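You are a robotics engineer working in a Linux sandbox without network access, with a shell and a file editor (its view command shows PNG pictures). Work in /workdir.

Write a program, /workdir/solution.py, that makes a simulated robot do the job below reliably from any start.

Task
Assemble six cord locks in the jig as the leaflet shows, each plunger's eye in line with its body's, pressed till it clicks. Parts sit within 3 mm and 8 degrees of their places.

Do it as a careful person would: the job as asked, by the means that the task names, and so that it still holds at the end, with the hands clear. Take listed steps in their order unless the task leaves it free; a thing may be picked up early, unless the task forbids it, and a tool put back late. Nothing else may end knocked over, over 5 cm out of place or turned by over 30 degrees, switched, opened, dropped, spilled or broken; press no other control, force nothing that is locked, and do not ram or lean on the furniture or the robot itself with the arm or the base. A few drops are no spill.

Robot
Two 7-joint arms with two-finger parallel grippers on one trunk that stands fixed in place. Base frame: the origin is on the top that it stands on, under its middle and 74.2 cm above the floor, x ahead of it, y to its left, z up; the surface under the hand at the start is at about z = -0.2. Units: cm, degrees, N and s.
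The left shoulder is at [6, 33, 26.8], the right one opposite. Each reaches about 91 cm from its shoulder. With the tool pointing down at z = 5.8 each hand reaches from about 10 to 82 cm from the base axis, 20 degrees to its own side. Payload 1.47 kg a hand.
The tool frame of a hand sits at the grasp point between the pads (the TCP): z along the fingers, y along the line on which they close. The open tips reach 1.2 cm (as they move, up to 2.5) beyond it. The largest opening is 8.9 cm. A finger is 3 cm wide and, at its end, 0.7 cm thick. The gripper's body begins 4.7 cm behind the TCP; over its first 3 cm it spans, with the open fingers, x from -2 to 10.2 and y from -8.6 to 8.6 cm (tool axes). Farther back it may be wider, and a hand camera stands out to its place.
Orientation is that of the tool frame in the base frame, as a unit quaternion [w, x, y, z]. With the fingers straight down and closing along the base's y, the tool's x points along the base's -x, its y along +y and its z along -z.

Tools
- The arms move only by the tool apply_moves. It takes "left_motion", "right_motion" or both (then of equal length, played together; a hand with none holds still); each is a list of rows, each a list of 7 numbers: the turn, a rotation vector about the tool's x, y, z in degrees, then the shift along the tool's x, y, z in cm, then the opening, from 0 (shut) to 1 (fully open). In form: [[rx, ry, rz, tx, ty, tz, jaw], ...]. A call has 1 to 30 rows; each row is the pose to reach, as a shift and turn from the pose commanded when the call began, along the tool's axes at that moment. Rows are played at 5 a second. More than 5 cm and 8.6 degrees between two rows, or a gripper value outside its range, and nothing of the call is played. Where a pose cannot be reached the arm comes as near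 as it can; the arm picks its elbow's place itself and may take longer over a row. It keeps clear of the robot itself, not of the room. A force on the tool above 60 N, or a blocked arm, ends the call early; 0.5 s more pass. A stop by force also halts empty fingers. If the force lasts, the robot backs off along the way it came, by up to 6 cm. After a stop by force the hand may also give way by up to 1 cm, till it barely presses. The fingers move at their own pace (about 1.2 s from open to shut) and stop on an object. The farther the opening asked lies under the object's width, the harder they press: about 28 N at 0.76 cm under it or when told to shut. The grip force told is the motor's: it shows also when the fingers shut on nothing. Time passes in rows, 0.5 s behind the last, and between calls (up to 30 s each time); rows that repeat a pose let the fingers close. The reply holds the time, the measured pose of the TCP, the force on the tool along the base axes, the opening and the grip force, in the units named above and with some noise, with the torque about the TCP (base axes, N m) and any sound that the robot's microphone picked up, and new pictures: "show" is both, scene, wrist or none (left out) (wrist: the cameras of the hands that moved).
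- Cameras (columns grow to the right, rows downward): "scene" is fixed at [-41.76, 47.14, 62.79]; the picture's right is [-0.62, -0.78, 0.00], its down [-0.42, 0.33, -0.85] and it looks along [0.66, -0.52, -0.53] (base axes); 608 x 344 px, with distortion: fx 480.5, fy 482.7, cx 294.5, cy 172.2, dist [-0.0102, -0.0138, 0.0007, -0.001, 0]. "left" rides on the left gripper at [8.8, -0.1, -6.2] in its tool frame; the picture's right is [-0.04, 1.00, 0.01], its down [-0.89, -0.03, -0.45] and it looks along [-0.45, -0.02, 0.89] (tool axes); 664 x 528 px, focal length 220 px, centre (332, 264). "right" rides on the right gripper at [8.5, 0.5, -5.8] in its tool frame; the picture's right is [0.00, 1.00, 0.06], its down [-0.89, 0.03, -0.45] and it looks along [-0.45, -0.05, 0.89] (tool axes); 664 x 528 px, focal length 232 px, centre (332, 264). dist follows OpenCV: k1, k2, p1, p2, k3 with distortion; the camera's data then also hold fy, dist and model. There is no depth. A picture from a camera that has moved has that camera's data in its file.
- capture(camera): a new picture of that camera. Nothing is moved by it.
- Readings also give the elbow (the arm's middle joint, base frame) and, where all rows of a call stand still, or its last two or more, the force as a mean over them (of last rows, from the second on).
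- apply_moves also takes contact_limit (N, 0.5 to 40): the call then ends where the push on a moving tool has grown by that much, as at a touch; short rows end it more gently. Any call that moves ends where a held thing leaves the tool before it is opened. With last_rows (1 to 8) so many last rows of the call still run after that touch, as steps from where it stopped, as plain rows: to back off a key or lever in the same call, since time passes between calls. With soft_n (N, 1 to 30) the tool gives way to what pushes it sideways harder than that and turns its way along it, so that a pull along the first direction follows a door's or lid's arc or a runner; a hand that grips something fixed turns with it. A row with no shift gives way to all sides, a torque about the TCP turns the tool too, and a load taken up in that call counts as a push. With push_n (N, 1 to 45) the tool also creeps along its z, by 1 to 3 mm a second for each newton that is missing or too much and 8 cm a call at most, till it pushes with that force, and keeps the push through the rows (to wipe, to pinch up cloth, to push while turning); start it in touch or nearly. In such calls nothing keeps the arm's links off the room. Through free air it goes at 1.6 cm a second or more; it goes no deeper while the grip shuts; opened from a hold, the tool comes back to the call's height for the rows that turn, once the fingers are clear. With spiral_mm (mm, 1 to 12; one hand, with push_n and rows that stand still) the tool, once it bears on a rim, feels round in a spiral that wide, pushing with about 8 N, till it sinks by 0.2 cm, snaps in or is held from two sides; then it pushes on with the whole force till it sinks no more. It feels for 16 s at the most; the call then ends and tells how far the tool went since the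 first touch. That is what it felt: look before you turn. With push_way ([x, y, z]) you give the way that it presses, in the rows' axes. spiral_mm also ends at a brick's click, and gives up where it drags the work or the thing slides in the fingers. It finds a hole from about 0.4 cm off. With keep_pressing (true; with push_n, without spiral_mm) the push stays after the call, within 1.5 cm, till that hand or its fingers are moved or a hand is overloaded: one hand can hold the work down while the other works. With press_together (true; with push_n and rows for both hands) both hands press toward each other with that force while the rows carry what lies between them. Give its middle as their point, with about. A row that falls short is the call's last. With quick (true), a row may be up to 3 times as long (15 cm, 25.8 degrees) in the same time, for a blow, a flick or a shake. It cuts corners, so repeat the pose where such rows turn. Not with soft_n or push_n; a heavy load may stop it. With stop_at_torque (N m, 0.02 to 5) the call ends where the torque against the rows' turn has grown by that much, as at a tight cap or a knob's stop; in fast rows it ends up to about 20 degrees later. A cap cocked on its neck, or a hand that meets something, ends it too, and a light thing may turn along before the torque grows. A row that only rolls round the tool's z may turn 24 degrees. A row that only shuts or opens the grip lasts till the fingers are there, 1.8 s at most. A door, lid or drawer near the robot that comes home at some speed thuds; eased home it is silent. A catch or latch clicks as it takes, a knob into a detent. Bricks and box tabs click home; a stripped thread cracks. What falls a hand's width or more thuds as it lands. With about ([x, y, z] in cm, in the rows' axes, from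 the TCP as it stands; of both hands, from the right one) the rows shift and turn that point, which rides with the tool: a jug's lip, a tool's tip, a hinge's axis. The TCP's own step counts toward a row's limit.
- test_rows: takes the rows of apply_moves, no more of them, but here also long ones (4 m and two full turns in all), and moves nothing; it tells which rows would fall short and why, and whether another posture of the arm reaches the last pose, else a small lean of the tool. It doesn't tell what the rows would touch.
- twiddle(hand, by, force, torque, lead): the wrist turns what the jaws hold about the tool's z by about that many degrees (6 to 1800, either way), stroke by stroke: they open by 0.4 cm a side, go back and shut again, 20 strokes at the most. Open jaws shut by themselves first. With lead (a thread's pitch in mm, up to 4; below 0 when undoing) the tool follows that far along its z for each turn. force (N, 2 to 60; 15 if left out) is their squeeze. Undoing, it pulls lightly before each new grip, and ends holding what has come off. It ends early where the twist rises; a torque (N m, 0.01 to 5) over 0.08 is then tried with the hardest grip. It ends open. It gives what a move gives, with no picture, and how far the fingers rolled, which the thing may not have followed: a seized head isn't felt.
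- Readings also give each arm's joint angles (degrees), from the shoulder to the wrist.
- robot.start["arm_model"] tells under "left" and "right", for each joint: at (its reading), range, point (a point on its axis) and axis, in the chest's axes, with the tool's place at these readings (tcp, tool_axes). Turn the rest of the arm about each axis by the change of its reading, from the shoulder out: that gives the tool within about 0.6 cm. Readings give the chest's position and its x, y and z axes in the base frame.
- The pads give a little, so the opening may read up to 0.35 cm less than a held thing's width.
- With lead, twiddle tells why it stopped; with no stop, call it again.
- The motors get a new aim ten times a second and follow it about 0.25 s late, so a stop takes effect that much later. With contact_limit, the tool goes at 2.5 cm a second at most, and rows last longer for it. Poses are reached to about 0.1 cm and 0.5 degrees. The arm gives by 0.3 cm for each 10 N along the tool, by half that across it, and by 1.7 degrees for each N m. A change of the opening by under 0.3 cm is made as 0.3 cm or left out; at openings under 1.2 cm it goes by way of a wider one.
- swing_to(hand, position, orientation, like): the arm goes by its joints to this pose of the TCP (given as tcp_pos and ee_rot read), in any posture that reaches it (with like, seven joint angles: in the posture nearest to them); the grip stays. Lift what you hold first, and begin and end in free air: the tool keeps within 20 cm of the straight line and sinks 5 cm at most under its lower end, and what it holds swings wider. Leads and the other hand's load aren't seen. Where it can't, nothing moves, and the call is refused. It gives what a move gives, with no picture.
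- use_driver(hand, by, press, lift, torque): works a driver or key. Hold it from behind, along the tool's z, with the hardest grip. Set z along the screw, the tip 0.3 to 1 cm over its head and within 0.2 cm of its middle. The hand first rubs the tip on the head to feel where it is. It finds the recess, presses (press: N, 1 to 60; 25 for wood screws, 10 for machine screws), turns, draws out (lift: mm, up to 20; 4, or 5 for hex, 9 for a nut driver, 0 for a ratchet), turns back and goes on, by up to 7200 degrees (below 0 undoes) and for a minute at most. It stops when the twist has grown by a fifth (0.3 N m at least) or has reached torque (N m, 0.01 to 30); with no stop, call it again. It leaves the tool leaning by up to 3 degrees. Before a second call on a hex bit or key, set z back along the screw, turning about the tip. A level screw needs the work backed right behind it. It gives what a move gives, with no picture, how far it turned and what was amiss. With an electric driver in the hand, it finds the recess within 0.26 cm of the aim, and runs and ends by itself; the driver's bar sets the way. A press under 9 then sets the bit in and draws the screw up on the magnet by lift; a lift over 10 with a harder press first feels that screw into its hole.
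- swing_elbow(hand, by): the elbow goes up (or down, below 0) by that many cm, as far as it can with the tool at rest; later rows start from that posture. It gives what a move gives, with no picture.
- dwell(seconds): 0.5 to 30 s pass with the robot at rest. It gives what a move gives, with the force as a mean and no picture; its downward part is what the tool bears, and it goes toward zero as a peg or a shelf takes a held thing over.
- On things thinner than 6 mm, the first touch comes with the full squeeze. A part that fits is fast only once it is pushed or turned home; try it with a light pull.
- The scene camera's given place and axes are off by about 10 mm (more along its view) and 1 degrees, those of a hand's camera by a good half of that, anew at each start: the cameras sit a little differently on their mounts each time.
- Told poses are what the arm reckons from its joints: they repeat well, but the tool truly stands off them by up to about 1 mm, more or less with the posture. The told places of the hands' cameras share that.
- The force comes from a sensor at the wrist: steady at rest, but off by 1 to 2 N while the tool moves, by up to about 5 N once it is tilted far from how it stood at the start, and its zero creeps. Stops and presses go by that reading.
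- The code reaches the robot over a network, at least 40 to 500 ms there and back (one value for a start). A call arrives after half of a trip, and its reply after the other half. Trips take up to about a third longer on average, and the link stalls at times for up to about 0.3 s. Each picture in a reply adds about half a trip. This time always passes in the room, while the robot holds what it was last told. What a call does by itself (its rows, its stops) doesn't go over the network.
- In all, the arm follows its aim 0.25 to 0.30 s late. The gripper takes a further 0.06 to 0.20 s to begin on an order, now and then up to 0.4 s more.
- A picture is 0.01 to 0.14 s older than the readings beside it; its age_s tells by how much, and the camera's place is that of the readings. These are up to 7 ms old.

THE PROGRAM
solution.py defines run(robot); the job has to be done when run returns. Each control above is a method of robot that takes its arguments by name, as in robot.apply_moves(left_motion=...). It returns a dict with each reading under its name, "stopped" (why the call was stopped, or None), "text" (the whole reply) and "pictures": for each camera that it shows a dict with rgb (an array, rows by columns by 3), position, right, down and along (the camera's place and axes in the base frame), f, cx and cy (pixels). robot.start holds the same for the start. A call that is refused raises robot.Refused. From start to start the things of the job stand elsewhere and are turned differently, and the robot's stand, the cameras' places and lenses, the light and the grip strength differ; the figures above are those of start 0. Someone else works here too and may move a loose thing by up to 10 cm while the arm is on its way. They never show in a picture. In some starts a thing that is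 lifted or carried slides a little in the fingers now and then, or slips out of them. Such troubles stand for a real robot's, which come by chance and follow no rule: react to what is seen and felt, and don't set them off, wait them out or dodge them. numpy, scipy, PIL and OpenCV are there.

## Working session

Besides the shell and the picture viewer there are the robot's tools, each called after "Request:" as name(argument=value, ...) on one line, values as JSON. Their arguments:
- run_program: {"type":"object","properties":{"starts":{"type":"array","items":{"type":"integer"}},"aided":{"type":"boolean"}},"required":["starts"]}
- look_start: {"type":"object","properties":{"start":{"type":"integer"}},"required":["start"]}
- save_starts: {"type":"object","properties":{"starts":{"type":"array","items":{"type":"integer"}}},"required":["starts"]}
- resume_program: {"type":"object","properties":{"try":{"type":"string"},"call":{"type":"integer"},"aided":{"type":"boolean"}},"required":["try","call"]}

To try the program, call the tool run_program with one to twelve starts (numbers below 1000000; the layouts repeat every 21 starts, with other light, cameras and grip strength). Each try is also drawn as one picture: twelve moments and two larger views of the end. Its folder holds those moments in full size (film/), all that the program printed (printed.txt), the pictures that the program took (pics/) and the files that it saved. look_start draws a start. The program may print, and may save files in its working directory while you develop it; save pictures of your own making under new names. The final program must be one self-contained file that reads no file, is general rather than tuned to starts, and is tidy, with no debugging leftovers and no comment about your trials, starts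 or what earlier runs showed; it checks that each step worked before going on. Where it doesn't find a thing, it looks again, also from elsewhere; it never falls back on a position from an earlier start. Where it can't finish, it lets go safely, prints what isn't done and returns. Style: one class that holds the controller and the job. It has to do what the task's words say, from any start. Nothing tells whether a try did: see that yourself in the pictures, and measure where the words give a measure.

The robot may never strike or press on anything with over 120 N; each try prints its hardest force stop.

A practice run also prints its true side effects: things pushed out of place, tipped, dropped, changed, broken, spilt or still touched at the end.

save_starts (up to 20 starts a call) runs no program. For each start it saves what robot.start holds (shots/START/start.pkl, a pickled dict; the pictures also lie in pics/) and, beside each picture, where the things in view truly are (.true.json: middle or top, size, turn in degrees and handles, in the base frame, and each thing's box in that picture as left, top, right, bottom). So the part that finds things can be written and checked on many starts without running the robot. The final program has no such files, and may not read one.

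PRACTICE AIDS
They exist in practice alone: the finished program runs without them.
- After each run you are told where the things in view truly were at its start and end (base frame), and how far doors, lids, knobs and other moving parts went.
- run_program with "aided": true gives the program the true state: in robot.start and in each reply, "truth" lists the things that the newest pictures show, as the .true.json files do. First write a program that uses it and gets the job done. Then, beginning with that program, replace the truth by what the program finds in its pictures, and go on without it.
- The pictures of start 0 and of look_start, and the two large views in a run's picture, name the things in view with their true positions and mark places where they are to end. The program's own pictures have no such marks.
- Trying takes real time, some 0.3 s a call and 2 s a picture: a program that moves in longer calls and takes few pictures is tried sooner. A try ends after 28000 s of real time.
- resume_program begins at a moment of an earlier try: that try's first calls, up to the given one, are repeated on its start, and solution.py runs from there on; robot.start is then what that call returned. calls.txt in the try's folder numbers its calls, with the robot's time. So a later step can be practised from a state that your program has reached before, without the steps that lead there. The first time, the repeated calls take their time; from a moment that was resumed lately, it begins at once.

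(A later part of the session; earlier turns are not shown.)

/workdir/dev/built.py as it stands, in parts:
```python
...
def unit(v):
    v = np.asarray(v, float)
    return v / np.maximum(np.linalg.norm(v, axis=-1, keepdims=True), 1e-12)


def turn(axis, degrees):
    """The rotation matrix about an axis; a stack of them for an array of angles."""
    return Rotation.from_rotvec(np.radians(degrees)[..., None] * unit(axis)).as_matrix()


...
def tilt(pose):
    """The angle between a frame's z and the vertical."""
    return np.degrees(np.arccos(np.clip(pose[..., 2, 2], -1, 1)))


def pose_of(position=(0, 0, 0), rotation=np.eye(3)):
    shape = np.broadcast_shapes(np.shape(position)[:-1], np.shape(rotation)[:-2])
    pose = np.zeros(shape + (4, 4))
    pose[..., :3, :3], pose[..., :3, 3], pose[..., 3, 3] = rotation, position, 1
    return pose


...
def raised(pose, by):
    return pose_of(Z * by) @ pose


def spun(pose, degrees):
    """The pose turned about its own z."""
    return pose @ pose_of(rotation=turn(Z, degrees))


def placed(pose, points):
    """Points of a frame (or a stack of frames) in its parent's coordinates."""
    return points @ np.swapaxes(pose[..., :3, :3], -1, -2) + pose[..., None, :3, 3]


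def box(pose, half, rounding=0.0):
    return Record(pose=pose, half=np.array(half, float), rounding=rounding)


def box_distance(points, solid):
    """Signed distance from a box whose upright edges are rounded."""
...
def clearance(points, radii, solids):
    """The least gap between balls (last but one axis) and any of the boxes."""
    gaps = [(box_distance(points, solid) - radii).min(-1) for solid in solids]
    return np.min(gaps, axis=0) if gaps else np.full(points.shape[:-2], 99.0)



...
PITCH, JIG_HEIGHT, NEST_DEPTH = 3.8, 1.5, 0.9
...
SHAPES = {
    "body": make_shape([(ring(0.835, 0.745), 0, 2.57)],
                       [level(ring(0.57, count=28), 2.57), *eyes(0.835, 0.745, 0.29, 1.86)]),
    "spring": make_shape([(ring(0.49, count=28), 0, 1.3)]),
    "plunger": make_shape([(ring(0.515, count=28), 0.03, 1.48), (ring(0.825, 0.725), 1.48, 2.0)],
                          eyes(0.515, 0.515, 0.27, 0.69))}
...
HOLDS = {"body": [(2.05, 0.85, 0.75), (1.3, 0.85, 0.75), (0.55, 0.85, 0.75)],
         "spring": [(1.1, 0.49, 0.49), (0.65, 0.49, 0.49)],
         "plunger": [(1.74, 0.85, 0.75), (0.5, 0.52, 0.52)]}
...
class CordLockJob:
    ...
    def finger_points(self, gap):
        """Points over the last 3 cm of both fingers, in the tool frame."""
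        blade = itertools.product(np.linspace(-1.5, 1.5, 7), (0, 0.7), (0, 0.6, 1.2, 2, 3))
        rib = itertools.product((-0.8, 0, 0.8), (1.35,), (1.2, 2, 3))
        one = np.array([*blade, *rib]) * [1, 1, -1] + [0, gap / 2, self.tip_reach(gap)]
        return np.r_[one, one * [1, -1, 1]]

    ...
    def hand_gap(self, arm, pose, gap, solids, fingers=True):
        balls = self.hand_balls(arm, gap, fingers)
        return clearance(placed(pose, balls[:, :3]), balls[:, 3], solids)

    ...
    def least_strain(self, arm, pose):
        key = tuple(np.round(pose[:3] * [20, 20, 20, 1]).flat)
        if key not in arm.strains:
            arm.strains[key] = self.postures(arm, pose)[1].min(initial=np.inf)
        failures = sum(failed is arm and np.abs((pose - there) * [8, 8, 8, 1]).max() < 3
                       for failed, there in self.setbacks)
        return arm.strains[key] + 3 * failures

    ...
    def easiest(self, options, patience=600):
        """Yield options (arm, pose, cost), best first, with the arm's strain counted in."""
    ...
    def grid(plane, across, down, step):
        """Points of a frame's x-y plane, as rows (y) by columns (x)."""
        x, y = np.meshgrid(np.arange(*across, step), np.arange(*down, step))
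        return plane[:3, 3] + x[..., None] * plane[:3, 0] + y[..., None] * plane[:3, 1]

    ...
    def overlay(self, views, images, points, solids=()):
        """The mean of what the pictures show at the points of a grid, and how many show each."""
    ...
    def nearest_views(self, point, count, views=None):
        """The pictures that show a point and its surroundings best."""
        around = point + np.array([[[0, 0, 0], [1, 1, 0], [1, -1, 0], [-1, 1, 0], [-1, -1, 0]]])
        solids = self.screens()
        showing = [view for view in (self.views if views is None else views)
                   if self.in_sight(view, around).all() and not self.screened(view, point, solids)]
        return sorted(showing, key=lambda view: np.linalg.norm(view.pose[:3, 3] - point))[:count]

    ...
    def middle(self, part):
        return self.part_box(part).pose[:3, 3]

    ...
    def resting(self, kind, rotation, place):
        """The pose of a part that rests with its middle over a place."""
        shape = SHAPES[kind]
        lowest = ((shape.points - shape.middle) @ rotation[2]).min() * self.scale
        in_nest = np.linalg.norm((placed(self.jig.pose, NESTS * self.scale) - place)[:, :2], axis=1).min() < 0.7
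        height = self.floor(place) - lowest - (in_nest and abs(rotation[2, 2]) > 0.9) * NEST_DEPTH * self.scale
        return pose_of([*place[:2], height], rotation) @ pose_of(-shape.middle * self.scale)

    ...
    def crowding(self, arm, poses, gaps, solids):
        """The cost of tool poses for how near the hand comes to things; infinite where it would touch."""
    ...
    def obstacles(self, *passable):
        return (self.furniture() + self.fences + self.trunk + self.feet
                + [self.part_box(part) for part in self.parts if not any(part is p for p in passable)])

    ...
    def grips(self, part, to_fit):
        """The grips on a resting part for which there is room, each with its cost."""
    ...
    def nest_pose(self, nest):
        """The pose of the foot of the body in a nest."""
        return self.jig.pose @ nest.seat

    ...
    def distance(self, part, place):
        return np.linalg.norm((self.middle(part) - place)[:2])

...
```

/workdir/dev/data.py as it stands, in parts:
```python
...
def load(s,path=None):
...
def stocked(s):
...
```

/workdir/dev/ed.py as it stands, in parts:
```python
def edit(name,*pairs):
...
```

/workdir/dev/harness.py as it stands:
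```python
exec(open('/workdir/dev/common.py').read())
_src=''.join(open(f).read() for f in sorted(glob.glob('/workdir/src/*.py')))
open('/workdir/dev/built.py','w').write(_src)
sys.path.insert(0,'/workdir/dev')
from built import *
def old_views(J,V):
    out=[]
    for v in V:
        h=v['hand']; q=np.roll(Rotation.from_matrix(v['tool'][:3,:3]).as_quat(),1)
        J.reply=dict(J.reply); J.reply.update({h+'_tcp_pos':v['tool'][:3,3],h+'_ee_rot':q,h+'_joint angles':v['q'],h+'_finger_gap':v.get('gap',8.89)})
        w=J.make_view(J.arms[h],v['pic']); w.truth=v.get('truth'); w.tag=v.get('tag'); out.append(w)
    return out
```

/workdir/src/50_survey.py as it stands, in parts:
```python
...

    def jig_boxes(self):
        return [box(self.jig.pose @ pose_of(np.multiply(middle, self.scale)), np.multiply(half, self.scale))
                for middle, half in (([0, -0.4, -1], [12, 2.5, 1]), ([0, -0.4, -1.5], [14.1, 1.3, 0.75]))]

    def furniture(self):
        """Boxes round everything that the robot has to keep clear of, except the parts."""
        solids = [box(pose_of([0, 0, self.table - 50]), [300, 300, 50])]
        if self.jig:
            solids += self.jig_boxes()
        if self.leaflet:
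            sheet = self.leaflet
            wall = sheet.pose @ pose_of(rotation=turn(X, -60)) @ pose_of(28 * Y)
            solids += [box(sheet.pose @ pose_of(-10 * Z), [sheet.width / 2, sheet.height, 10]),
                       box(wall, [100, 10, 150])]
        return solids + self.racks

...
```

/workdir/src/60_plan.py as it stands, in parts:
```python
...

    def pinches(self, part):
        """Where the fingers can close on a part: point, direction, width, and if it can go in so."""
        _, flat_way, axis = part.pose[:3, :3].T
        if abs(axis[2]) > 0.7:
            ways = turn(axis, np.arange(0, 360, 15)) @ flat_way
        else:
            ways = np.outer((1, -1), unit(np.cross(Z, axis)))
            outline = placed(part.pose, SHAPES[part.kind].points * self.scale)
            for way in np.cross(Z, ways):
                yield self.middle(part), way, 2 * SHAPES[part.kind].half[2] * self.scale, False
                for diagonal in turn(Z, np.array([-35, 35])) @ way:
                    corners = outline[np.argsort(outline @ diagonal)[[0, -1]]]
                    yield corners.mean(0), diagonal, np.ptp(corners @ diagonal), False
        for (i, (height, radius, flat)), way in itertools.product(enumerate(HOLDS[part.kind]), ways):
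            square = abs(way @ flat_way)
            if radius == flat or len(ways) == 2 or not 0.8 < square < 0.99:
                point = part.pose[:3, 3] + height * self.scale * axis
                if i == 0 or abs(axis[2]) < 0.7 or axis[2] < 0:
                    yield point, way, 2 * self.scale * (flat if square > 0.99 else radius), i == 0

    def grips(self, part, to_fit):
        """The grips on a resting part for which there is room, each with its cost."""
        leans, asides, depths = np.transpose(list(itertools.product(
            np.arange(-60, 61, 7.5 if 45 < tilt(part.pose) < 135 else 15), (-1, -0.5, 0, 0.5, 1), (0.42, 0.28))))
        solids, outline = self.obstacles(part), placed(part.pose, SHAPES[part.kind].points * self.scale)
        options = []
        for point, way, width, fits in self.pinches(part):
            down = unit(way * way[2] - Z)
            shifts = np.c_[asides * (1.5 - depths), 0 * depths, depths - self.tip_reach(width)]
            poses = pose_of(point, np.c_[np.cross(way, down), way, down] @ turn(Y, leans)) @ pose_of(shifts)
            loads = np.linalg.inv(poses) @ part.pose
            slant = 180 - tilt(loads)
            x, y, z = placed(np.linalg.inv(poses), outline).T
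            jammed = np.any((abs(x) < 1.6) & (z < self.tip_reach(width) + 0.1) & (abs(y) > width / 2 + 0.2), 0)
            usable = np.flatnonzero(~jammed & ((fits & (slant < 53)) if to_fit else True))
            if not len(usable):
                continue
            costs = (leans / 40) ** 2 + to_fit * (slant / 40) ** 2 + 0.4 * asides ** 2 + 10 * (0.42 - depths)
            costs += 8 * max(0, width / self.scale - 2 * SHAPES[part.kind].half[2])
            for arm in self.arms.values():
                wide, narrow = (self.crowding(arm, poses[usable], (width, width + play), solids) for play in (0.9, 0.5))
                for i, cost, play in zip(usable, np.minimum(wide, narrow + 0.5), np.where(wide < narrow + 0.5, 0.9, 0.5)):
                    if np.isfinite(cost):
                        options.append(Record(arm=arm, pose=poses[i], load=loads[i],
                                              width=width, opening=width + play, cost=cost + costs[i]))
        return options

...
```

```bash
cd /workdir && cat src/70_handle* src/80_job*
```

```text
    # ---------------------------------------------------------- handling parts

    def take_hold(self, arm, part, pose, width):
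        """Go down round a part and close the fingers on it."""
        self.close_in(arm, raised(pose, 1.8))
        self.close_in(arm, pose, 0.2, contact_limit=TOUCH)
        if self.tool_pose(arm)[2, 3] > pose[2, 3] + 0.25:
            self.setbacks.append((arm, pose))
            raise RuntimeError("the fingers met something on their way down")
        if abs(self.set_gap(arm, width - 0.6) - width) > 0.3:
            raise RuntimeError("the fingers did not close on the " + part.kind)
        held = np.linalg.inv(self.tool_pose(arm)) @ part.pose
        middle = placed(held, SHAPES[part.kind].middle[None] * self.scale)[0]
        arm.load = Record(pose=pose_of(-middle[1] * Y) @ held, middle=middle, width=width, origin=pose)
        self.forget(part)

    def lower(self, arm, pose, start):
        """Feel down to a pose from a height above it; tell how far short of it the tool ended."""
        self.close_in(arm, raised(pose, start), 0.4, contact_limit=TOUCH)
        if not self.reply["stopped"]:
            self.close_in(arm, pose, 0.1, contact_limit=TOUCH)
        return self.tool_pose(arm)[2, 3] - pose[2, 3]

    def release(self, arm, width):
        """Open the fingers a little wider than a part, and lift the hand clear."""
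        self.set_gap(arm, width + 0.6)
        self.slide(arm, raised(arm.aim, HOVER + 1), 1)

    def let_go(self, arm):
        """Let go of the part in the hand; tell where it was left."""
        load, arm.load = arm.load, None
        left_at = self.tool_pose(arm) @ load.pose
        self.release(arm, load.width)
        return left_at

    def pick_up(self, part, grip, views):
        """Take a part from where it rests, after a last look at it."""
        arm = grip.arm
        arm.gap = grip.opening
        self.hover(arm, grip.pose)
        last, before = self.look(arm), part.pose
        quality = self.refit(part, [last])
        moved, part.pose = np.linalg.norm(part.pose[:3, 3] - before[:3, 3]), before
        self.note('hover', part, last, quality=quality, moved=moved)
        if self.in_sight(last, self.middle(part)[None, None], self.screens() + self.part_boxes(but=part)):
            if quality < 0.25 or moved > 0.5:
                raise RuntimeError(f"the {part.kind} is not where it was")
            self.refit(part, [last, *views])
        self.take_hold(arm, part, part.pose @ np.linalg.inv(grip.load), grip.width)
        self.slide(arm, raised(arm.aim, HOVER), 1)

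    def set_down(self, arm, goal):
        """Put the held part on the bench, feeling for it."""
        pose = goal @ np.linalg.inv(arm.load.pose)
        self.hover(arm, pose)
        self.lower(arm, raised(pose, -0.3), 0.8)
        return self.let_go(arm)

    def jig_seen_in(self, views, hidden=()):
        return self.fit(JIG, self.jig.pose, self.scale, views, (0.08, 0.08, 0.08, 0.1, 0.1, 0.1, 0),
                        (3, 2, 2), self.racks + self.part_boxes() + list(hidden))[0]

    def insert(self, part, plan, nest):
        """Bring the held part over its nest and feel it in, trying beside the aim where it meets the rim."""
        arm = plan.arm
        self.hover(arm, plan.goal @ np.linalg.inv(arm.load.pose))
        view = self.look(arm)
        part.pose = self.tool_pose(arm) @ arm.load.pose
        self.note('over', part, view)
        goal = self.jig_seen_in([view], [self.part_box(part)]) @ np.linalg.inv(self.jig.pose) @ plan.goal
        depth = self.nest_pose(nest)[2, 3] + RIMS[part.kind] * self.scale - plan.goal[2, 3]
        past, along = PAST[part.kind], unit(np.cross(arm.aim[:3, 1], Z))
        for x, y, yaw in AIMS:
            pose = (pose_of(x * along + y * arm.aim[:3, 1] - past * Z) @ spun(goal, yaw * (part.kind == "body"))
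                    @ np.linalg.inv(arm.load.pose))
            short = self.lower(arm, pose, past + depth + 0.3)
            self.note('lower', part, None, x=x, y=y, short=short - past, depth=depth, force=self.reply[arm.hand + '_ft_force'], stop=bool(self.reply['stopped']))
            if short - past < 0.45 * depth:
                return self.let_go(arm)
            self.slide(arm, raised(arm.aim, max(past + depth + 0.3 - short, 0.4)), 0.3)
        self.setbacks.append((arm, plan.pose))
        raise RuntimeError(f"the {part.kind} would not go in")

    def examine(self, part):
        """Look at a body or plunger in its nest: how far it is turned and stands proud; None if it is not seen."""
        views = self.views_of(part)
        others = [self.part_box(known) for known in self.parts if known is not part and known.kind != "spring"]
        starts = spun(raised(self.nest_pose(part.nest), SEATS[part.kind][0] * self.scale), np.arange(-90, 90, 15))
        fits = [self.fit(SHAPES[part.kind], start, self.scale, views, (0.15, 0.15, 0.3, 1, 1, 10, 0),
                         (4, 3, 2, 2, 2), self.screens() + others) for start in (part.pose, *starts)]
        pose, _, quality = max(fits, key=lambda fit: fit[2])
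        part.pose = self.jig.pose @ np.linalg.inv(self.jig_seen_in(views)) @ pose
        off = np.linalg.inv(self.nest_pose(part.nest)) @ part.pose
        self.note('exam', part, views, quality=quality)
        if quality < 0.35 or tilt(off) > 10 or np.linalg.norm(off[:2, 3]) > 0.4:
            return None
        return wrap(angle_about(Z, X, off[:3, 0]), 180), off[2, 3] - SEATS[part.kind][0] * self.scale

    def from_above(self, part, gaps, depth):
        """The easiest pose in which upright fingers reach that far below the top of a fitted part."""
        top = self.middle(part) + SHAPES[part.kind].half[2] * self.scale * Z
        yaws = np.array([yaw for yaw in range(0, 360, 15) if not depth or abs(wrap(yaw, 180)) > 50])
        poses = pose_of(top + (self.tip_reach(gaps[0]) - depth) * Z,
                        turn(Z, yaws + angle_about(Z, X, part.pose[:3, 0])) @ POINTING_DOWN)
        options = [Record(arm=arm, pose=pose,
                          cost=cost + np.linalg.norm(pose - arm.aim, axis=0) @ [0.2, 0.2, 0, 0.02])
                   for arm in self.arms.values()
                   for pose, cost in zip(poses, self.crowding(arm, poses, gaps, self.obstacles(*part.nest.parts)))
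                   if np.isfinite(cost)]
        option = next(self.easiest(options), None)
        if not option:
            raise RuntimeError(f"no hand can get at nest {part.nest.number}")
        arm = option.arm
        arm.gap = gaps[-1]
        self.hover(arm, option.pose)
        return arm, self.jig_seen_in([self.look(arm)]) @ np.linalg.inv(self.jig.pose) @ option.pose

    def straighten(self, part, by, proud):
        """Turn a fitted part about its axis, and push it down where it stands proud."""
        width = 2 * HOLDS[part.kind][0][1] * self.scale
        arm, pose = self.from_above(part, (width, width + 0.7), 0.5)
        self.take_hold(arm, part, pose, width)
        arm.load = None
        self.parts.append(part)
        self.close_in(arm, spun(pose, -by), contact_limit=2 * TOUCH)
        if proud > 0.2:
            self.lower(arm, raised(spun(pose, -by), -proud), proud)
        self.release(arm, width)
        part.pose = spun(part.pose, by)

    def count_parts(self, nest):
        """How many of its parts a nest shows from above: a coloured rim, a pale coil in it, a head on it."""
        foot = self.nest_pose(nest)
        view = self.look_at(foot[:3, 3] + 2.3 * Z, 12)
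        if not view:
            raise RuntimeError(f"no camera can look into nest {nest.number}")
        rings = [level(ring(radius), height) for radius, height in
                 ((0.66, 2.57), (0.12, 1.45), (0.36, 1.45), (0.42, 1.45), (0.48, 1.45))]
        points = placed(self.jig_seen_in([view]) @ nest.seat, np.array(rings) * self.scale)
        rim, middle, *coil = np.float32(self.pick_pixels(view.rgb, self.project(view, points)))
        tint, bright = np.log(np.median(rim, axis=0) + 10) @ TINTS[nest.colour], rim.max(1).mean() + 1
        head, coil = middle.max(1).mean() / bright, (np.min(coil, 2).max(0).mean() - middle.min(1).mean()) / bright
        self.note('bore', Record(kind='body', colour=nest.colour, pose=foot), view, tint=tint, head=head, coil=coil)
        return 0 if tint < 0.4 else 3 if head > 0.8 else 2 if coil > 0.08 else 1

    def press(self, nest):
        """Push the plunger down with the shut fingertips, harder and harder, till it clicks."""
        arm, pose = self.from_above(nest.parts[-1], (0,), 0)
        clicks, motion, drifted = self.clicks, arm.hand + "_motion", np.zeros(3)
        self.lower(arm, raised(pose, -0.1), 0.5)
        for force in PRESSES:
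            drift = (pose[:3, 3] - self.tool_pose(arm)[:3, 3]) @ pose[:3, :3] * [1, 1, 0]
            if force <= 45:
                self.reply = self.robot.apply_moves(**{motion: [[0, 0, 0, *drift, 0]] * 10}, push_n=force)
            else:
                self.reply = self.robot.apply_moves(**{motion: [[0, 0, 0, *(drift + 0.2 * Z), 0]] * 10})
            drifted += drift
            self.listen()
            self.note('press', nest.parts[-1], None, force=self.reply[arm.hand + '_ft_force'], at=self.tool_pose(arm)[:3, 3] - pose[:3, 3], heard=self.reply.get("heard"))
            if self.clicks > clicks or self.reply["stopped"]:
                break
        slack = -drifted - (0.034 * force + 0.15) * Z
        shifts = [*np.linspace(slack / 6, slack, 6), slack - Z] if not self.reply["stopped"] else [-Z]
        self.reply = self.robot.apply_moves(**{motion: [[0, 0, 0, *shift, 0] for shift in shifts]})
        self.arrived(arm, self.told_pose(arm))
        self.slide(arm, raised(arm.aim, HOVER))

    # ----------------------------------------------------------------- the job

    def survey(self):
        """Find the jig, read the leaflet, and note where the racks and the parts are."""
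        if not self.take_bearings():
            raise RuntimeError("the jig and its leaflet were not found")
        self.scan_bench()
        colours = self.read_leaflet()
        if not colours:
            raise RuntimeError("the leaflet could not be read")
        self.nests = [Record(number=i + 1, colour=colour, parts=[], checked=0, clicked=False, yaws={},
                             seat=pose_of((NESTS[i] - NEST_DEPTH * Z) * self.scale))
                      for i, colour in enumerate(colours)]
        self.find_racks()
        for arm in self.arms.values():
            self.set_gap(arm, 2.6)
        self.take_stock(self.views, placed(self.jig.pose, np.array(BENCH[:1]))[0], BENCH[1])
        if len(self.parts) < len(KINDS) * len(self.nests):
            self.search_bench()

    def distance(self, part, place):
        return np.linalg.norm((self.middle(part) - place)[:2])

    def choose(self, kind, nest):
        """The loose part to be moved next, and whether it is for the nest or only in its way."""
        loose = [part for part in self.parts if not part.nest]
        for part in loose:
            if (self.floor(self.middle(part)) > self.table + 1 and self.tries_at(self.middle(part)) < 4
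                    and self.distance(part, self.nest_pose(nest)[:3, 3]) < 3.5):
                return part, False
        suited = [part for part in loose if part.kind == kind and part.colour in (nest.colour, "steel")]
        if not suited:
            raise RuntimeError(f"no {kind} was found for nest {nest.number}")

        def merit(part):
            room = clearance(self.middle(part)[None], 0, self.obstacles(part)[1:])
            return min(room, 2.5) - self.tries_at(self.middle(part)) - self.distance(part, self.last_seen) / 300

        return max(suited, key=merit), True

    def inspect(self, part):
        """Have a close look at a loose part; return the part as it is now seen, and the pictures."""
        self.last_seen = self.middle(part)
        self.tried.append(self.last_seen)
        views = self.views_of(part)
        self.forget(part)
        for spot in self.find_spots(views, self.last_seen, (4, 4)):
            if spot.colour == part.colour and self.distance(part, spot.place) < 1:
                seen = self.identify(spot, views)
                self.note('inspect', seen, views, quality=seen.quality, spot=spot.score)
                if seen.kind == part.kind and seen.quality > 0.4:
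                    self.parts.append(seen)
                    return seen, views
        self.note('gone', part, views)
        raise RuntimeError(f"the {part.kind} is not where it was")

    def set_aside(self, part, views, plan):
        if not plan:
            raise RuntimeError(f"there is no room to grip the {part.kind}")
        self.note('aside', part, None, plan=plan)
        self.pick_up(part, plan.grip, views)
        part.pose = self.set_down(plan.arm, plan.goal)
        self.parts.append(part)
        self.last_seen = self.middle(part)
        self.tried = [place for place in self.tried if self.distance(part, place) > 1.5]

    def fit_part(self, kind, nest):
        """Put a part of a kind into a nest, or else move something so that the next go can."""
        part, wanted = self.choose(kind, nest)
        part, views = self.inspect(part)
        plan = self.plan_fitting(part, nest) if wanted else None
        if not plan or plan.cost > EASY and tilt(part.pose) > 45:
            aside = self.plan_setting_aside(part, nest if wanted else None)
            if aside and (not plan or aside.cost < plan.cost - 1.5):
                return self.set_aside(part, views, aside)
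        if not plan:
            near = [other for other in self.parts if other is not part and not other.nest
                    and self.distance(other, self.last_seen) < 4]
            if near:
                part, views = self.inspect(min(near, key=lambda other: self.distance(other, self.last_seen)))
            return self.set_aside(part, views, self.plan_setting_aside(part, None))
        self.note('plan', part, None, plan=plan)
        self.pick_up(part, plan.grip, views)
        self.last_seen = plan.goal[:3, 3]
        self.enter(nest, self.insert(part, plan, nest))

    def enter(self, nest, pose=None):
        """Note that the next part is in a nest."""
        kind = KINDS[len(nest.parts)]
        if pose is None or kind == "spring":
            pose = raised(self.nest_pose(nest), (0.2 if kind == "spring" else SEATS[kind][0]) * self.scale)
        nest.parts.append(Record(kind=kind, colour="steel" if kind == "spring" else nest.colour,
                                 pose=pose, nest=nest, turns=0))
        self.parts.append(nest.parts[-1])

    def strike_off(self, nest, count):
        """Note that a nest holds no more than so many parts."""
        for part in nest.parts[count:]:
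            self.forget(part)
        nest.parts, nest.checked = nest.parts[:count], min(nest.checked, count)

    def check(self, nest):
        """See that the next part in a nest sits as it should, and put it straight if it does not."""
        part = nest.parts[nest.checked]
        seen = self.count_parts(nest) > 1 if part.kind == "spring" else self.examine(part)
        if not seen:
            self.strike_off(nest, nest.checked)
            raise RuntimeError(f"the {part.kind} is not seen in nest {nest.number}")
        if part.kind != "spring":
            nest.yaws[part.kind], proud = seen
            by = (nest.yaws["body"] / 2 if part.kind == "plunger" else 0) - nest.yaws[part.kind]
            if (abs(by) > 2.5 + 0.5 * part.turns or proud > 0.2) and part.turns < 4 and not nest.clicked:
                part.turns += 1
                return self.straighten(part, by, proud)
        if part.kind == "body":
            mouth = placed(np.linalg.inv(self.jig.pose) @ part.pose, 2.3 * Z[None])[0]
            nest.seat[:2, 3] = mouth[:2]
        nest.checked += 1

    def go_on_with(self, nest):
        """Do the next thing that a nest needs."""
        clicks = self.clicks
        try:
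            if nest.checked < len(nest.parts):
                self.check(nest)
            elif len(nest.parts) < len(KINDS):
                self.fit_part(KINDS[len(nest.parts)], nest)
            else:
                nest.checked -= 1
                self.press(nest)
        finally:
            nest.clicked |= self.clicks > clicks and len(nest.parts) == len(KINDS)

    def make_safe(self):
        """Put back what a hand holds, and lift the hands clear."""
        for arm in self.arms.values():
            if arm.aim[2, 3] < self.table + 9:
                if not arm.load:
                    self.set_gap(arm, max(arm.gap, self.reply[arm.hand + "_finger_gap"] + 0.5))
                self.slide(arm, raised(arm.aim, HOVER), 1)
            if arm.load:
                self.last_seen = self.set_down(arm, arm.load.origin @ arm.load.pose)[:3, 3]

    def look_again(self, nest, everywhere):
        """After a mishap, see what the nest holds and where the loose parts are."""
        if nest.parts and not nest.clicked:
            count = self.count_parts(nest)
            self.strike_off(nest, count)
            if count == len(nest.parts) + 1:
                self.enter(nest)
        self.search_near(self.last_seen)
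        if everywhere or len(self.parts) < len(KINDS) * len(self.nests):
            self.search_bench()

    def build_up(self, nest, count):
        """Work at a nest till it holds so many parts, all checked and the last one clicked, or give up."""
        mishaps, troubled = 0, False
        for _ in range(24):
            if nest.checked >= count and (count < len(KINDS) or nest.clicked) or mishaps > 7:
                return
            try:
                if troubled or any(arm.load for arm in self.arms.values()):
                    self.make_safe()
                    self.look_again(nest, mishaps == 4)
                    troubled = False
                else:
                    self.go_on_with(nest)
            except (RuntimeError, self.robot.Refused) as mishap:
                print("Looking again, since", mishap)
                mishaps, troubled = mishaps + 1, True

    def note(self, *a, **k):
        pass

    def report(self):
        for nest in self.nests:
            if len(nest.parts) < len(KINDS):
                print(f"Not done: nest {nest.number} has no {KINDS[len(nest.parts)]}.")
            elif not nest.clicked:
                print(f"Not done: the plunger in nest {nest.number} has not clicked.")
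            elif nest.checked < len(KINDS) or np.ptp([0, *nest.yaws.values()]) > 8:
                print(f"Not done: the eyes in nest {nest.number} are not seen to be in line.")
            else:
                print(f"Done: the {nest.colour} cord lock in nest {nest.number}.")

    def assemble(self):
        try:
            self.survey()
            self.last_seen = self.jig.pose[:3, 3]
            for count, _, nest in itertools.product((1, 2, 3), range(2), self.nests):
                self.build_up(nest, count)
            self.make_safe()
        except (RuntimeError, self.robot.Refused) as mishap:
            print("Not done:", mishap)
        for arm in self.arms.values():
            self.park(arm)
        self.report()


def run(robot):
    CordLockJob(robot).assemble()
```

```bash
cd /workdir && cat dev/dbg.py dev/mk.sh dev/data.py dev/t36.py dev/ed.py dev/lg.sh dev/show.py dev/t28.py; ls dev; ls
```

```text
import pickle, traceback, time
np.set_printoptions(precision=2, suppress=True, linewidth=200, legacy='1.25')
NAMES = {'body': 'cord lock body', 'spring': 'small spring', 'plunger': 'loose plunger'}
class Dbg(CordLockJob):
    kept = []
    def look(s, a):
        v = super().look(a); v.truth = s.reply.get('truth'); v.true_tool = s.tool_pose(a); return v
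    def note(s, tag, part, views, **k):
        views = [] if views is None else views if isinstance(views, list) else [views]
        txt = ''; u = None
        if 'plan' in k:
            p = k.pop('plan'); g = p.grip
            txt = f"{p.arm.hand} cost {p.cost:.1f} lean {180 - tilt(g.pose):.0f}/{180 - tilt(p.pose):.0f} camz {g.pose[2,0]:.1f} open {g.opening - g.width:.1f} load {g.load[:3,3]} goal {p.goal[:3,3]}"
        if views and views[-1].truth:
            T = [t for t in views[-1].truth if t['name'] == NAMES[part.kind]]
            if T:
                u = min(T, key=lambda t: np.linalg.norm(t['centre'] - s.middle(part)))
                tl = tilt(part.pose)
                yaw = angle_about(Z, X, part.pose[:3, 0]) if tl < 45 else angle_about(Z, -Y, part.pose[:3, 2])
                txt += f"err {s.middle(part) - u['centre']} tilt {tl:.0f}/{u['tilt']} dyaw {wrap(yaw - u['yaw'], 180):.1f} jigyaw {wrap(u['yaw'] - angle_about(Z, X, s.jig.pose[:3, 0]), 180):.1f}"
        print(f"#{s.calls[0]} {s.reply['time_s']:.0f}s {tag} {part.colour} {part.kind} {np.round(s.middle(part), 1)} {txt}", ' '.join(f'{a}={np.round(b, 2) if not isinstance(b, (str, bool, type(None))) else b}' for a, b in k.items()))
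        for v in views:
            w = Record(**v.__dict__); w.free = None; w.arm = v.arm.hand
            s.kept.append(Record(tag=tag, call=s.calls[0], view=w, kind=part.kind, colour=part.colour, pose=part.pose.copy(), truth=u, info=k,
                                 parts=[Record(kind=p.kind, colour=p.colour, pose=p.pose.copy(), nest=None) for p in s.parts if p is not part]))
def run(robot):
    import builtins
    calls, swings, out = [0], [], open('log.txt', 'w')
    globals()['print'] = lambda *a: builtins.print(*a, file=out, flush=True)
    for name in ('apply_moves', 'swing_to'):
        def wrapped(f=getattr(robot, name), name=name, **k):
            if name == 'swing_to':
                a = J.arms[k['hand']]; swings.append(Record(call=calls[0], hand=k['hand'], start=J.joints(a), other=J.joints(J.other(a)), k=k, gap=a.gap, why=None, end=None))
            try: r = f(**k)
            except robot.Refused as e:
                if name == 'swing_to': swings[-1].why = str(e)
                raise
            calls[0] += 1
            if name == 'swing_to': swings[-1].end = r[k['hand'] + '_joint angles']
            if (r.get('stopped') and 'contact_limit' not in k) or (r.get('heard') and 'push_n' not in k): print(f'#{calls[0]} !! {name}', r.get('stopped'), r.get('heard'))
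            return r
        setattr(robot, name, wrapped)
    J = Dbg(robot); J.calls = calls; t0 = time.process_time()
    try: J.assemble()
    except Exception: print(traceback.format_exc()); builtins.print(traceback.format_exc()[-600:])
    finally:
        builtins.print('cpu', round(time.process_time() - t0), 'clicked', sum(n.clicked for n in J.nests), 'refused', sum(bool(s.why) for s in swings), '/', len(swings), 'mishaps', open('log.txt').read().count('Looking again'))
        for v in J.views: v.free = v.looks = None
        J.robot = Record(start=robot.start); pickle.dump((J.__dict__, J.kept, swings), open('J.pkl', 'wb'))
cd /workdir; cat src/*.py dev/dbg.py > solution.py; python3 -m py_compile solution.py && echo built
exec(open('/workdir/dev/meas.py').read())
def load(s,path=None):
    path=path or sorted(glob.glob(f'/workdir/runs/02[012]_start{s}/J.pkl'))[-1]
    d,L,log=pickle.load(open(path,'rb'))
    J=CordLockJob(d['robot']); d.pop('trunk'); J.__dict__.update(d)
    for v in J.views: J.locate_view(v)
    J.leaflet.width=90; J.leaflet.height=30
    T={}
    for v in J.views:
        for t in getattr(v,'truth',None) or []:
            T[(t['name'],tuple(np.round(t['centre'],0)))]=t
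    for t in J.robot.start.get('truth',[]): T.setdefault((t['name'],tuple(np.round(t['centre'],0))),t)
    out=[]
    for t in T.values():
        if not any(u['name']==t['name'] and np.linalg.norm(np.subtract(u['centre'],t['centre']))<0.4 for u in out): out.append(t)
    J.truth=out
    return J,L
def ready(s):
    J,L=load(s); f=f'/workdir/dev/cache/r{s}.pkl'
    if not os.path.exists(f):
        J.order=J.read_leaflet(); J.find_racks(); pickle.dump((J.order,J.leaflet,J.racks),open(f,'wb'))
    J.order,J.leaflet,J.racks=pickle.load(open(f,'rb'))
    return J
def each(f,items=range(21)):
    import multiprocessing as mp
    cv2.setNumThreads(1)
    return mp.Pool(2).map(f,items,1)
KINDS={'cord lock body':'body','small spring':'spring','loose plunger':'plunger'}
def crop(J,v,p,r=1.9,n=130,txt=''):
    c=J.project(v,p); half=r*v.f/((p-v.pose[:3,3])@v.pose[:3,2])
    x,y=np.meshgrid(*[np.linspace(-half,half,n)]*2)
    im=(255*np.clip(cv2.remap(v.rgb,np.float32(x+c[0]),np.float32(y+c[1]),cv2.INTER_CUBIC)/240,0,1)**.8).astype('u1')
    cv2.putText(im,f'{txt} {np.linalg.norm(p-v.pose[:3,3]):.0f}',(2,10),0,.35,(0,255,0)); return im
def stocked(s):
    J=ready(s); f=f'/workdir/dev/cache/stock{s}.pkl'
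    for a in J.arms.values(): a.strains={}; a.gap=2.6
    for a in J.arms.values(): a.limits[5,0]=2
    J.nests=[Record(number=i+1,colour=c,seat=pose_of((NESTS[i]-NEST_DEPTH*Z)*J.scale),parts=[]) for i,c in enumerate(J.order)]
    if not os.path.exists(f):
        J.take_stock(J.views,placed(J.jig.pose,np.array(BENCH[:1]))[0],BENCH[1]); pickle.dump(J.parts,open(f,'wb'))
    J.parts=pickle.load(open(f,'rb')); J.fence_in()
    return J
def from_run(name):
    d,K,S=pickle.load(open(f'/workdir/runs/{name}/J.pkl','rb'))
    J=CordLockJob(d['robot']); lim={h:a.limits for h,a in J.arms.items()}; d.pop('trunk'); d.pop('feet'); J.__dict__.update(d)
    for h,a in J.arms.items(): a.limits=lim[h]; a.strains={}; a.load=None
    for k in K: k.view.arm=J.arms[k.view.arm]
    for v in J.views+[k.view for k in K]: J.locate_view(v)
    return J,K,S
exec(open('/workdir/dev/data.py').read())
np.set_printoptions(precision=2, suppress=True, linewidth=200)
J=stocked(8); p=min(J.parts,key=lambda p:J.distance(p,np.array([26,19,0])))
inv=np.linalg.inv(J.jig.pose); print(J.scale,placed(inv,J.middle(p)[None]),(inv@p.pose)[:3,2],[round(float(box_distance(J.middle(p),b)),1) for b in J.furniture()], len(J.grips(p,False)))
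ims=[crop(J,v,J.middle(p),5,260) for v in J.nearest_views(J.middle(p)+2*Z,4)]; cv2.imwrite('/tmp/show.png',np.hstack(ims)[...,::-1])
J=stocked(12); 
for yaw in range(0,360,45):
  for roll in (0,90):
    p=Record(kind='body',colour='red',nest=None,pose=J.resting('body',turn(Z,yaw)@turn(X,90)@turn(Z,roll),np.array([23.7,22.5,0]))); J.parts.append(p)
    a=J.plan_fitting(p,J.nests[3]); b=J.plan_setting_aside(p,J.nests[3]); print(yaw,roll,len(J.grips(p,True)),a and a.cost,b and (b.cost,tilt(b.goal))); J.forget(p)
def edit(name,*pairs):
    p=name if name.startswith('/') else '/workdir/src/'+name; s=open(p).read()
    for a,b in pairs:
        if isinstance(a,tuple):
            i=s.index(a[0]); j=s.index(a[1],i+1) if a[1] else len(s); s=s[:i]+b+s[j:]
        else:
            assert a in s,(name,a)
            s=s.replace(a,b)
    open(p,'w').write(s)
# usage: lg.sh run pattern before after
grep -v " press \| bore " runs/$1/log.txt | grep -B${3:-3} -A${4:-1} "$2" | sed 's/  */ /g; s/ jigyaw [-0-9.]*//; s/ goal .*//' | cut -c1-165
exec(open('/workdir/dev/data.py').read())
J,K,S=from_run(sys.argv[1]); calls=[int(c) for c in sys.argv[2:]]
cols=[]
for k in K:
    if k.call in calls:
        v=k.view; d=np.linalg.norm(v.pose[:3,3]-k.pose[:3,3]); half=2.1*v.f/((k.pose[:3,3]-v.pose[:3,3])@v.pose[:3,2])
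        a=cv2.resize(overlay(J,v,SHAPES[k.kind],k.pose,J.scale,half,90/half,1.2),(180,180))
        b=crop(J,v,J.middle(k),2.1,180,f'{k.call} {k.tag}')
        cols.append(np.vstack([b,a]))
while len(cols)>8 and len(cols)%8: cols.append(0*cols[0])
cv2.imwrite('/tmp/show.png',np.vstack([np.hstack(cols[i:i+8]) for i in range(0,len(cols),8)])[...,::-1])
exec(open('/workdir/dev/data.py').read())
def one(s):
    J=stocked(s); out=[]; t0=time.time(); costs={}
    T=[u for u in J.truth if u['name'] in KINDS]
    for p in J.parts:
        if min(np.linalg.norm(u['centre']-J.middle(p)) for u in T)>.3 and p.kind!='plunger': out.append(f'FALSE {p.kind} {p.quality:.2f}')
    q=min(p.quality for p in J.parts if p.kind=='spring')
    for kind in ('body','spring','plunger'):
        for n in J.nests:
            c=[p for p in J.parts if not p.nest and p.kind==kind and p.colour in(n.colour,'steel')]
            if not c: out.append('MISSING '+kind); continue
            p=max(c,key=lambda p:clearance(J.middle(p)[None],0,J.obstacles(p)[1:]))
            pl=J.plan_fitting(p,n)
            if not pl or pl.cost>9:
                a=J.plan_setting_aside(p,n)
                out.append(f"{kind[0]}{n.number}{np.round(J.middle(p)[:2])} {pl and round(pl.cost,1)}>{a and round(a.cost,1)}")
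            else: costs.setdefault(kind[0],[]).append(round(pl.cost))
            p.nest=n; n.parts.append(p); p.pose=raised(J.nest_pose(n),{'body':0,'spring':.22,'plunger':1.5}[kind]*J.scale)
    print(s,len(J.parts),f'q{q:.2f} {time.time()-t0:.0f}s',' '.join(k+''.join('%x'%c for c in v) for k,v in costs.items()),' | '.join(out),flush=True)
each(one,list(map(int,sys.argv[1:])) or range(21))
J0.pkl
J9.pkl
base0.py
built.py
cache
cal_0_left.npy
cal_0_right.npy
cal_9_left.npy
cal_9_right.npy
common.py
data.py
dbg.py
e1.py
e2.py
e3.py
e4.py
e5.py
e6.py
e7.py
ed.py
exp0.py
harness.py
kept.py
kin0.py
layouts.py
lg.sh
m.py
meas.py
mk.sh
mont.py
over.py
show.py
stub1.py
t1.py
t10.py
t11.py
t12.py
t13.py
t14.py
t15.py
t16.py
t17.py
t18.py
t19.py
t2.py
t20.py
t21.py
t22.py
t23.py
t24.py
t25.py
t26.py
t27.py
t28.py
t3.py
t30.py
t31.py
t32.py
t33.py
t34.py
t35.py
t36.py
t4.py
t5.py
t6.py
t7.py
t8.py
t9.py
tmp_mod.py
__pycache__
dev
pics
runs
shots
solution.py
src
start0
```

```bash
cd /workdir && cat dev/meas.py | head -30; cat > dev/t37.py <<'E'
exec(open('/workdir/dev/data.py').read())
np.set_printoptions(precision=2, suppress=True, linewidth=200)
J=stocked(12)
p=Record(kind='body',colour='red',nest=None,pose=J.resting('body',turn(Z,45)@turn(X,90)@turn(Z,0),np.array([23.7,22.5,0]))); J.parts.append(p)
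print(p.pose, J.table)
G=J.grips(p,True); print(len(G))
E=list(itertools.islice(J.easiest(G,3000),150)); print(len(E),[round(g.cost,1) for g in E[:10]])
for n in J.nests:
  goals=spun(J.nest_pose(n),np.array([0,180.]))
  for g in E[:3]:
    poses=goals@np.linalg.inv(g.load)
    print(n.number,g.arm.hand,J.crowding(g.arm,poses,(g.width,g.width+.6),J.obstacles(p)),poses[:,2,1],[J.least_strain(g.arm,q) for q in poses])
E
python3 dev/t37.py
```

```text
exec(open('/workdir/dev/harness.py').read())
def overlay(J,v,shape,pose,scale,half=30,zoom=6,gain=1.3,edges=False):
    c=J.project(v,placed(pose,shape.points*scale).mean(0))
    x,y=np.meshgrid(*[np.arange(-half,half,1/zoom)]*2)
    im=np.clip(cv2.remap(v.rgb,np.float32(x+c[0]),np.float32(y+c[1]),cv2.INTER_CUBIC)*gain,0,255).astype('u1')
    p,_=visible_edges(shape,(v.pose[:3,3]-pose[:3,3])@pose[:3,:3]/scale)
    for q in (J.project(v,placed(pose,p*scale))-c+half)*zoom: cv2.circle(im,tuple(np.int32(np.round(np.clip(q,-1e4,1e4)))),1,(0,255,0),-1)
    return im
def free_fit(J,maker,params,poses,viewsets,scale=1.,iters=(3,2,2,1.5,1.5),spread=(1,1,0,0,0,10,0),name=''):
    """alternate pose fits and shape-parameter fits"""
    params=np.array(params,float)
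    for reach in iters:
        sh=maker(*params)
        poses=[J.fit(sh,p,scale,vs,spread,(reach,))[0] for p,vs in zip(poses,viewsets)]
        A=[];b=[];w=[]
        shs=[maker(*(params+d)) for d in 1e-3*np.eye(len(params))]
        for p,vs in zip(poses,viewsets):
            for v in vs:
                e=J.find_edges(v,sh,p,scale,reach)
                if not len(e.points): continue
                eye=(v.pose[:3,3]-p[:3,3])@p[:3,:3]/scale
                f=lambda P: np.sum((J.project(v,placed(p,P*scale))-e.pixels)*e.normals,1)
                m=f(e.points); cols=[]
                for s2 in shs:
                    P2,_=visible_edges(s2,eye); d=np.linalg.norm(e.points[:,None]-P2,axis=2); k=d.argmin(1)
                    cols.append(np.where(d.min(1)<0.01,(f(P2[k])-m)*1e3,0))
                A.append(np.transpose(cols)); b.append(m); w.append(e.contrast)
        A=np.concatenate(A);b=np.concatenate(b);w=np.concatenate(w)
        for _ in range(4):
            ww=np.sqrt(w/(0.25+b**2)); st=np.linalg.lstsq(np.r_[A*ww[:,None],np.eye(len(params))*5],np.r_[b*ww,0*params],rcond=None)[0]; params-=st; b=b-A@st
[[ 0.71 -0.    0.71 22.79]
 [ 0.71  0.   -0.71 23.41]
 [ 0.    1.    0.   -0.22]
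 [ 0.    0.    0.    1.  ]] -0.9744547721865988
12
12 [4.0, 4.0, 4.0, 4.0, 4.8, 4.8, 4.8, 4.8, 4.9, 4.9]
1 right [inf inf] [-0. -0.] [0.927451101669591, 1.4740264495313855]
1 left [inf inf] [-0. -0.] [0.7736751329093451, 1.7057753257210306]
1 left [inf inf] [-0. -0.] [0.13138928186532167, 1.061258995550318]
2 right [inf inf] [-0. -0.] [1.014562737605043, inf]
2 left [inf inf] [-0. -0.] [0.9918318894787994, inf]
2 left [inf inf] [-0. -0.] [0.16606698429089456, 5.368607640445286]
3 right [inf inf] [-0. -0.] [1.1473822881516442, inf]
3 left [inf inf] [-0. -0.] [1.2445738873144188, inf]
3 left [inf inf] [-0. -0.] [0.2106879836955469, inf]
4 right [inf inf] [-0. -0.] [1.3161394263185533, inf]
4 left [inf inf] [-0. -0.] [1.540818220704926, inf]
4 left [inf inf] [-0. -0.] [0.2672588297400032, inf]
5 right [inf inf] [-0. -0.] [1.5181873540954947, inf]
5 left [inf inf] [-0. -0.] [1.8873450578518165, inf]
5 left [inf inf] [-0. -0.] [0.3446028230366645, inf]
6 right [inf inf] [-0. -0.] [1.7527716487962497, inf]
6 left [inf inf] [-0. -0.] [2.2940637519236367, inf]
6 left [inf inf] [-0. -0.] [0.46240901480793484, 4.387003394917006]
```

```bash
cd /workdir && cat >> dev/t37.py <<'E'
print('---')
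for g in E:
    poses=goals@np.linalg.inv(g.load)
    tips=placed(poses,np.concatenate([J.finger_points(w) for w in (g.width,g.width+.6)]))
    S=J.obstacles(p)
    print(g.arm.hand,round(180-tilt(g.pose)),'camz',round(g.pose[2,0],1),g.load[:3,3],180-tilt(poses),poses[:,2,0],clearance(tips,0,S),J.hand_gap(g.arm,poses,g.width+.6,S,fingers=False))
E
python3 dev/t37.py | sed -n '/---/,$p'
```

```text
---
right 38 camz 0.6 [0.56 0.   3.36] [52.5 52.5] [-0.79 -0.79] [-0.87 -0.87] [-2.9 -2.9]
left 38 camz 0.6 [0.56 0.   3.36] [52.5 52.5] [-0.79 -0.79] [-0.87 -0.87] [-3.36 -3.36]
left 45 camz 0.7 [0.38 0.   3.56] [45. 45.] [-0.71 -0.71] [-0.61 -0.96] [-1.59 -1.59]
right 45 camz 0.7 [0.38 0.   3.56] [45. 45.] [-0.71 -0.71] [-0.61 -0.96] [-1.1 -1.1]
right 38 camz 0.6 [0.42 0.   3.5 ] [52.5 52.5] [-0.79 -0.79] [-0.77 -0.85] [-2.92 -2.92]
left 45 camz 0.7 [ 0.24 -0.    3.7 ] [45. 45.] [-0.71 -0.71] [-0.61 -0.96] [-1.59 -1.59]
right 45 camz 0.7 [ 0.24 -0.    3.7 ] [45. 45.] [-0.71 -0.71] [-0.61 -0.96] [-1.1  -1.17]
left 38 camz 0.6 [0.42 0.   3.5 ] [52.5 52.5] [-0.79 -0.79] [-0.77 -0.85] [-3.38 -3.38]
left 52 camz 0.8 [0.18 0.   3.74] [37.5 37.5] [-0.61 -0.61] [-0.44 -0.75] [-0.18 -1.06]
right 52 camz 0.8 [0.18 0.   3.74] [37.5 37.5] [-0.61 -0.61] [-0.44 -0.75] [ 0.22 -0.89]
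left 52 camz 0.8 [0.04 0.   3.88] [37.5 37.5] [-0.61 -0.61] [-0.42 -0.72] [-0.   -1.21]
right 52 camz 0.8 [0.04 0.   3.88] [37.5 37.5] [-0.61 -0.61] [-0.42 -0.72] [ 0.39 -1.01]
```

```bash
cd /workdir && cat > dev/t38.py <<'E'
exec(open('/workdir/dev/data.py').read())
np.set_printoptions(precision=2, suppress=True, linewidth=200)
J=stocked(8); p=min(J.parts,key=lambda p:J.distance(p,np.array([26,19,0])))
inv=np.linalg.inv(J.jig.pose); print(J.scale,placed(inv,J.middle(p)[None]),(inv@p.pose)[:3,:3])
for q in J.parts:
    if J.distance(q,J.middle(p))<6: print(q.kind,q.colour,placed(inv,J.middle(q)[None]))
for r in J.racks: print((inv@r.pose)[:3],r.half)
print([round(float(box_distance(J.middle(p),b)),1) for b in J.obstacles(p)])
# height of tab: overlay at different heights
ims=[]
V=J.nearest_views(J.middle(p)+Z,8)
for h in (0,.2,.4,.6,.8):
    pts=J.grid(raised(J.jig.pose,-1.5*J.scale+h),(-17,-10),(-6,2),0.035)
    ims.append(J.overlay(V,[np.float32(v.rgb) for v in V],pts)[0][::-1])
cv2.imwrite('/tmp/show.png',np.hstack(ims)[...,::-1]*1.3)
E
python3 dev/t38.py
```

```text
1.0671052995915147 [[-13.46  -2.95  -0.86]] [[ 0.98 -0.03  0.21]
 [ 0.21  0.15 -0.96]
 [ 0.    0.99  0.16]]
plunger yellow [[-13.46  -2.95  -0.86]]
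[[-0.98  0.21  0.   19.77]
 [-0.21 -0.98  0.   10.14]
 [ 0.    0.    1.   -0.84]] [11.04  2.35  0.76]
[[-1.   -0.03  0.   -7.1 ]
 [ 0.03 -1.    0.    9.63]
 [ 0.    0.    1.   -0.84]] [11.04  2.35  0.76]
[0.7, 0.7, 1.1, 22.1, 43.1, 24.5, 10.4, 54.4, 59.7, 2.7, 8.0, 26.7, 32.0, 26.1, 24.3, 30.4, 13.9, 18.0, 19.3, 46.6, 49.0, 50.3, 40.3, 42.3, 10.1, 18.5, 42.7, 31.4, 17.6, 14.5, 24.0, 23.6, 29.8, 43.2, 40.2, 12.1, 49.1, 22.6, 51.5][ WARN:0@0.813] global loadsave.cpp:1063 imwrite_ Unsupported depth image for selected encoder is fallbacked to CV_8U.
```

View /tmp/show.png

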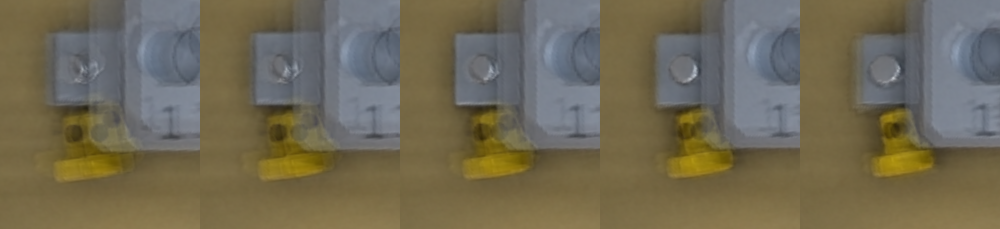

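```bash
cd /workdir && python3 - <<'E'
exec(open('dev/ed.py').read())
edit('50_survey.py',(("    def jig_boxes","    def furniture"),'''    def jig_boxes(self):
        """Boxes round the jig's block, the tabs at its ends and the screws in them."""
        sizes = self.scale * np.array([[12, 2.48, JIG_HEIGHT, 0.5], [14.1, 1.25, 0.42, 0], [13.6, 0.55, 0.7, 0.5]])
        foot = self.jig.pose @ pose_of(self.scale * np.array([0, -0.4, -JIG_HEIGHT]))
        return [box(foot, size[:3], size[3]) for size in sizes]

'''))
edit('60_plan.py',(("    def pinches","    def grips"),'''    def pinches(self, part):
        """Where the fingers can close on a part: point, direction, width, and if it can go in so."""
        _, flat_way, axis = part.pose[:3, :3].T
        lying = abs(axis[2]) < 0.7
        ways = np.outer((1, -1), unit(np.cross(Z, axis))) if lying else turn(axis, np.arange(0, 360, 15)) @ flat_way
        for (i, (height, radius, flat)), way in itertools.product(enumerate(HOLDS[part.kind]), ways):
            square, point = abs(way @ flat_way), part.pose[:3, 3] + height * self.scale * axis
            width = 2 * self.scale * (flat if square > 0.99 else radius)
            if lying:
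                for skew in (0, 14, -14):
                    yield point, turn(Z, skew) @ way, width, i == 0 and not skew
            elif (radius == flat or not 0.8 < square < 0.99) and (i == 0 or axis[2] < 0):
                yield point, way, width, i == 0
        if lying:
            outline = placed(part.pose, SHAPES[part.kind].points * self.scale)
            for way in np.cross(Z, ways):
                yield self.middle(part), way, 2 * SHAPES[part.kind].half[2] * self.scale, False
                for diagonal in turn(Z, np.array([-35, 35])) @ way:
                    corners = outline[np.argsort(outline @ diagonal)[[0, -1]]]
                    yield corners.mean(0), diagonal, np.ptp(corners @ diagonal), False

'''))
E
grep -n "jig_boxes\|furniture()\[" src/*.py; sed -n 1,20p dev/harness.py
```

```text
src/50_survey.py:4:    def jig_boxes(self):
src/50_survey.py:14:            solids += self.jig_boxes()
src/50_survey.py:24:        return self.furniture()[1:] + self.trunk + self.feet
src/50_survey.py:29:        solids = self.furniture()[:1] + screens + self.fences + self.part_boxes()
src/52_leaflet.py:6:        coarse, solids = points[:150:10, 200:600:10], self.jig_boxes() + self.trunk
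src/54_racks.py:25:            edges = self.edge_map(points) * (clearance(points[..., None, :] - height * Z, 0, self.jig_boxes()) > 0.1)
src/54_racks.py:41:            if len(self.racks) < 2 and clearance(spine, 0.5, self.racks + self.jig_boxes()) > 0:
src/56_parts.py:18:        for solid in self.jig_boxes() + self.racks + self.feet:
exec(open('/workdir/dev/common.py').read())
_src=''.join(open(f).read() for f in sorted(glob.glob('/workdir/src/*.py')))
open('/workdir/dev/built.py','w').write(_src)
sys.path.insert(0,'/workdir/dev')
from built import *
def old_views(J,V):
    out=[]
    for v in V:
        h=v['hand']; q=np.roll(Rotation.from_matrix(v['tool'][:3,:3]).as_quat(),1)
        J.reply=dict(J.reply); J.reply.update({h+'_tcp_pos':v['tool'][:3,3],h+'_ee_rot':q,h+'_joint angles':v['q'],h+'_finger_gap':v.get('gap',8.89)})
        w=J.make_view(J.arms[h],v['pic']); w.truth=v.get('truth'); w.tag=v.get('tag'); out.append(w)
    return out
```

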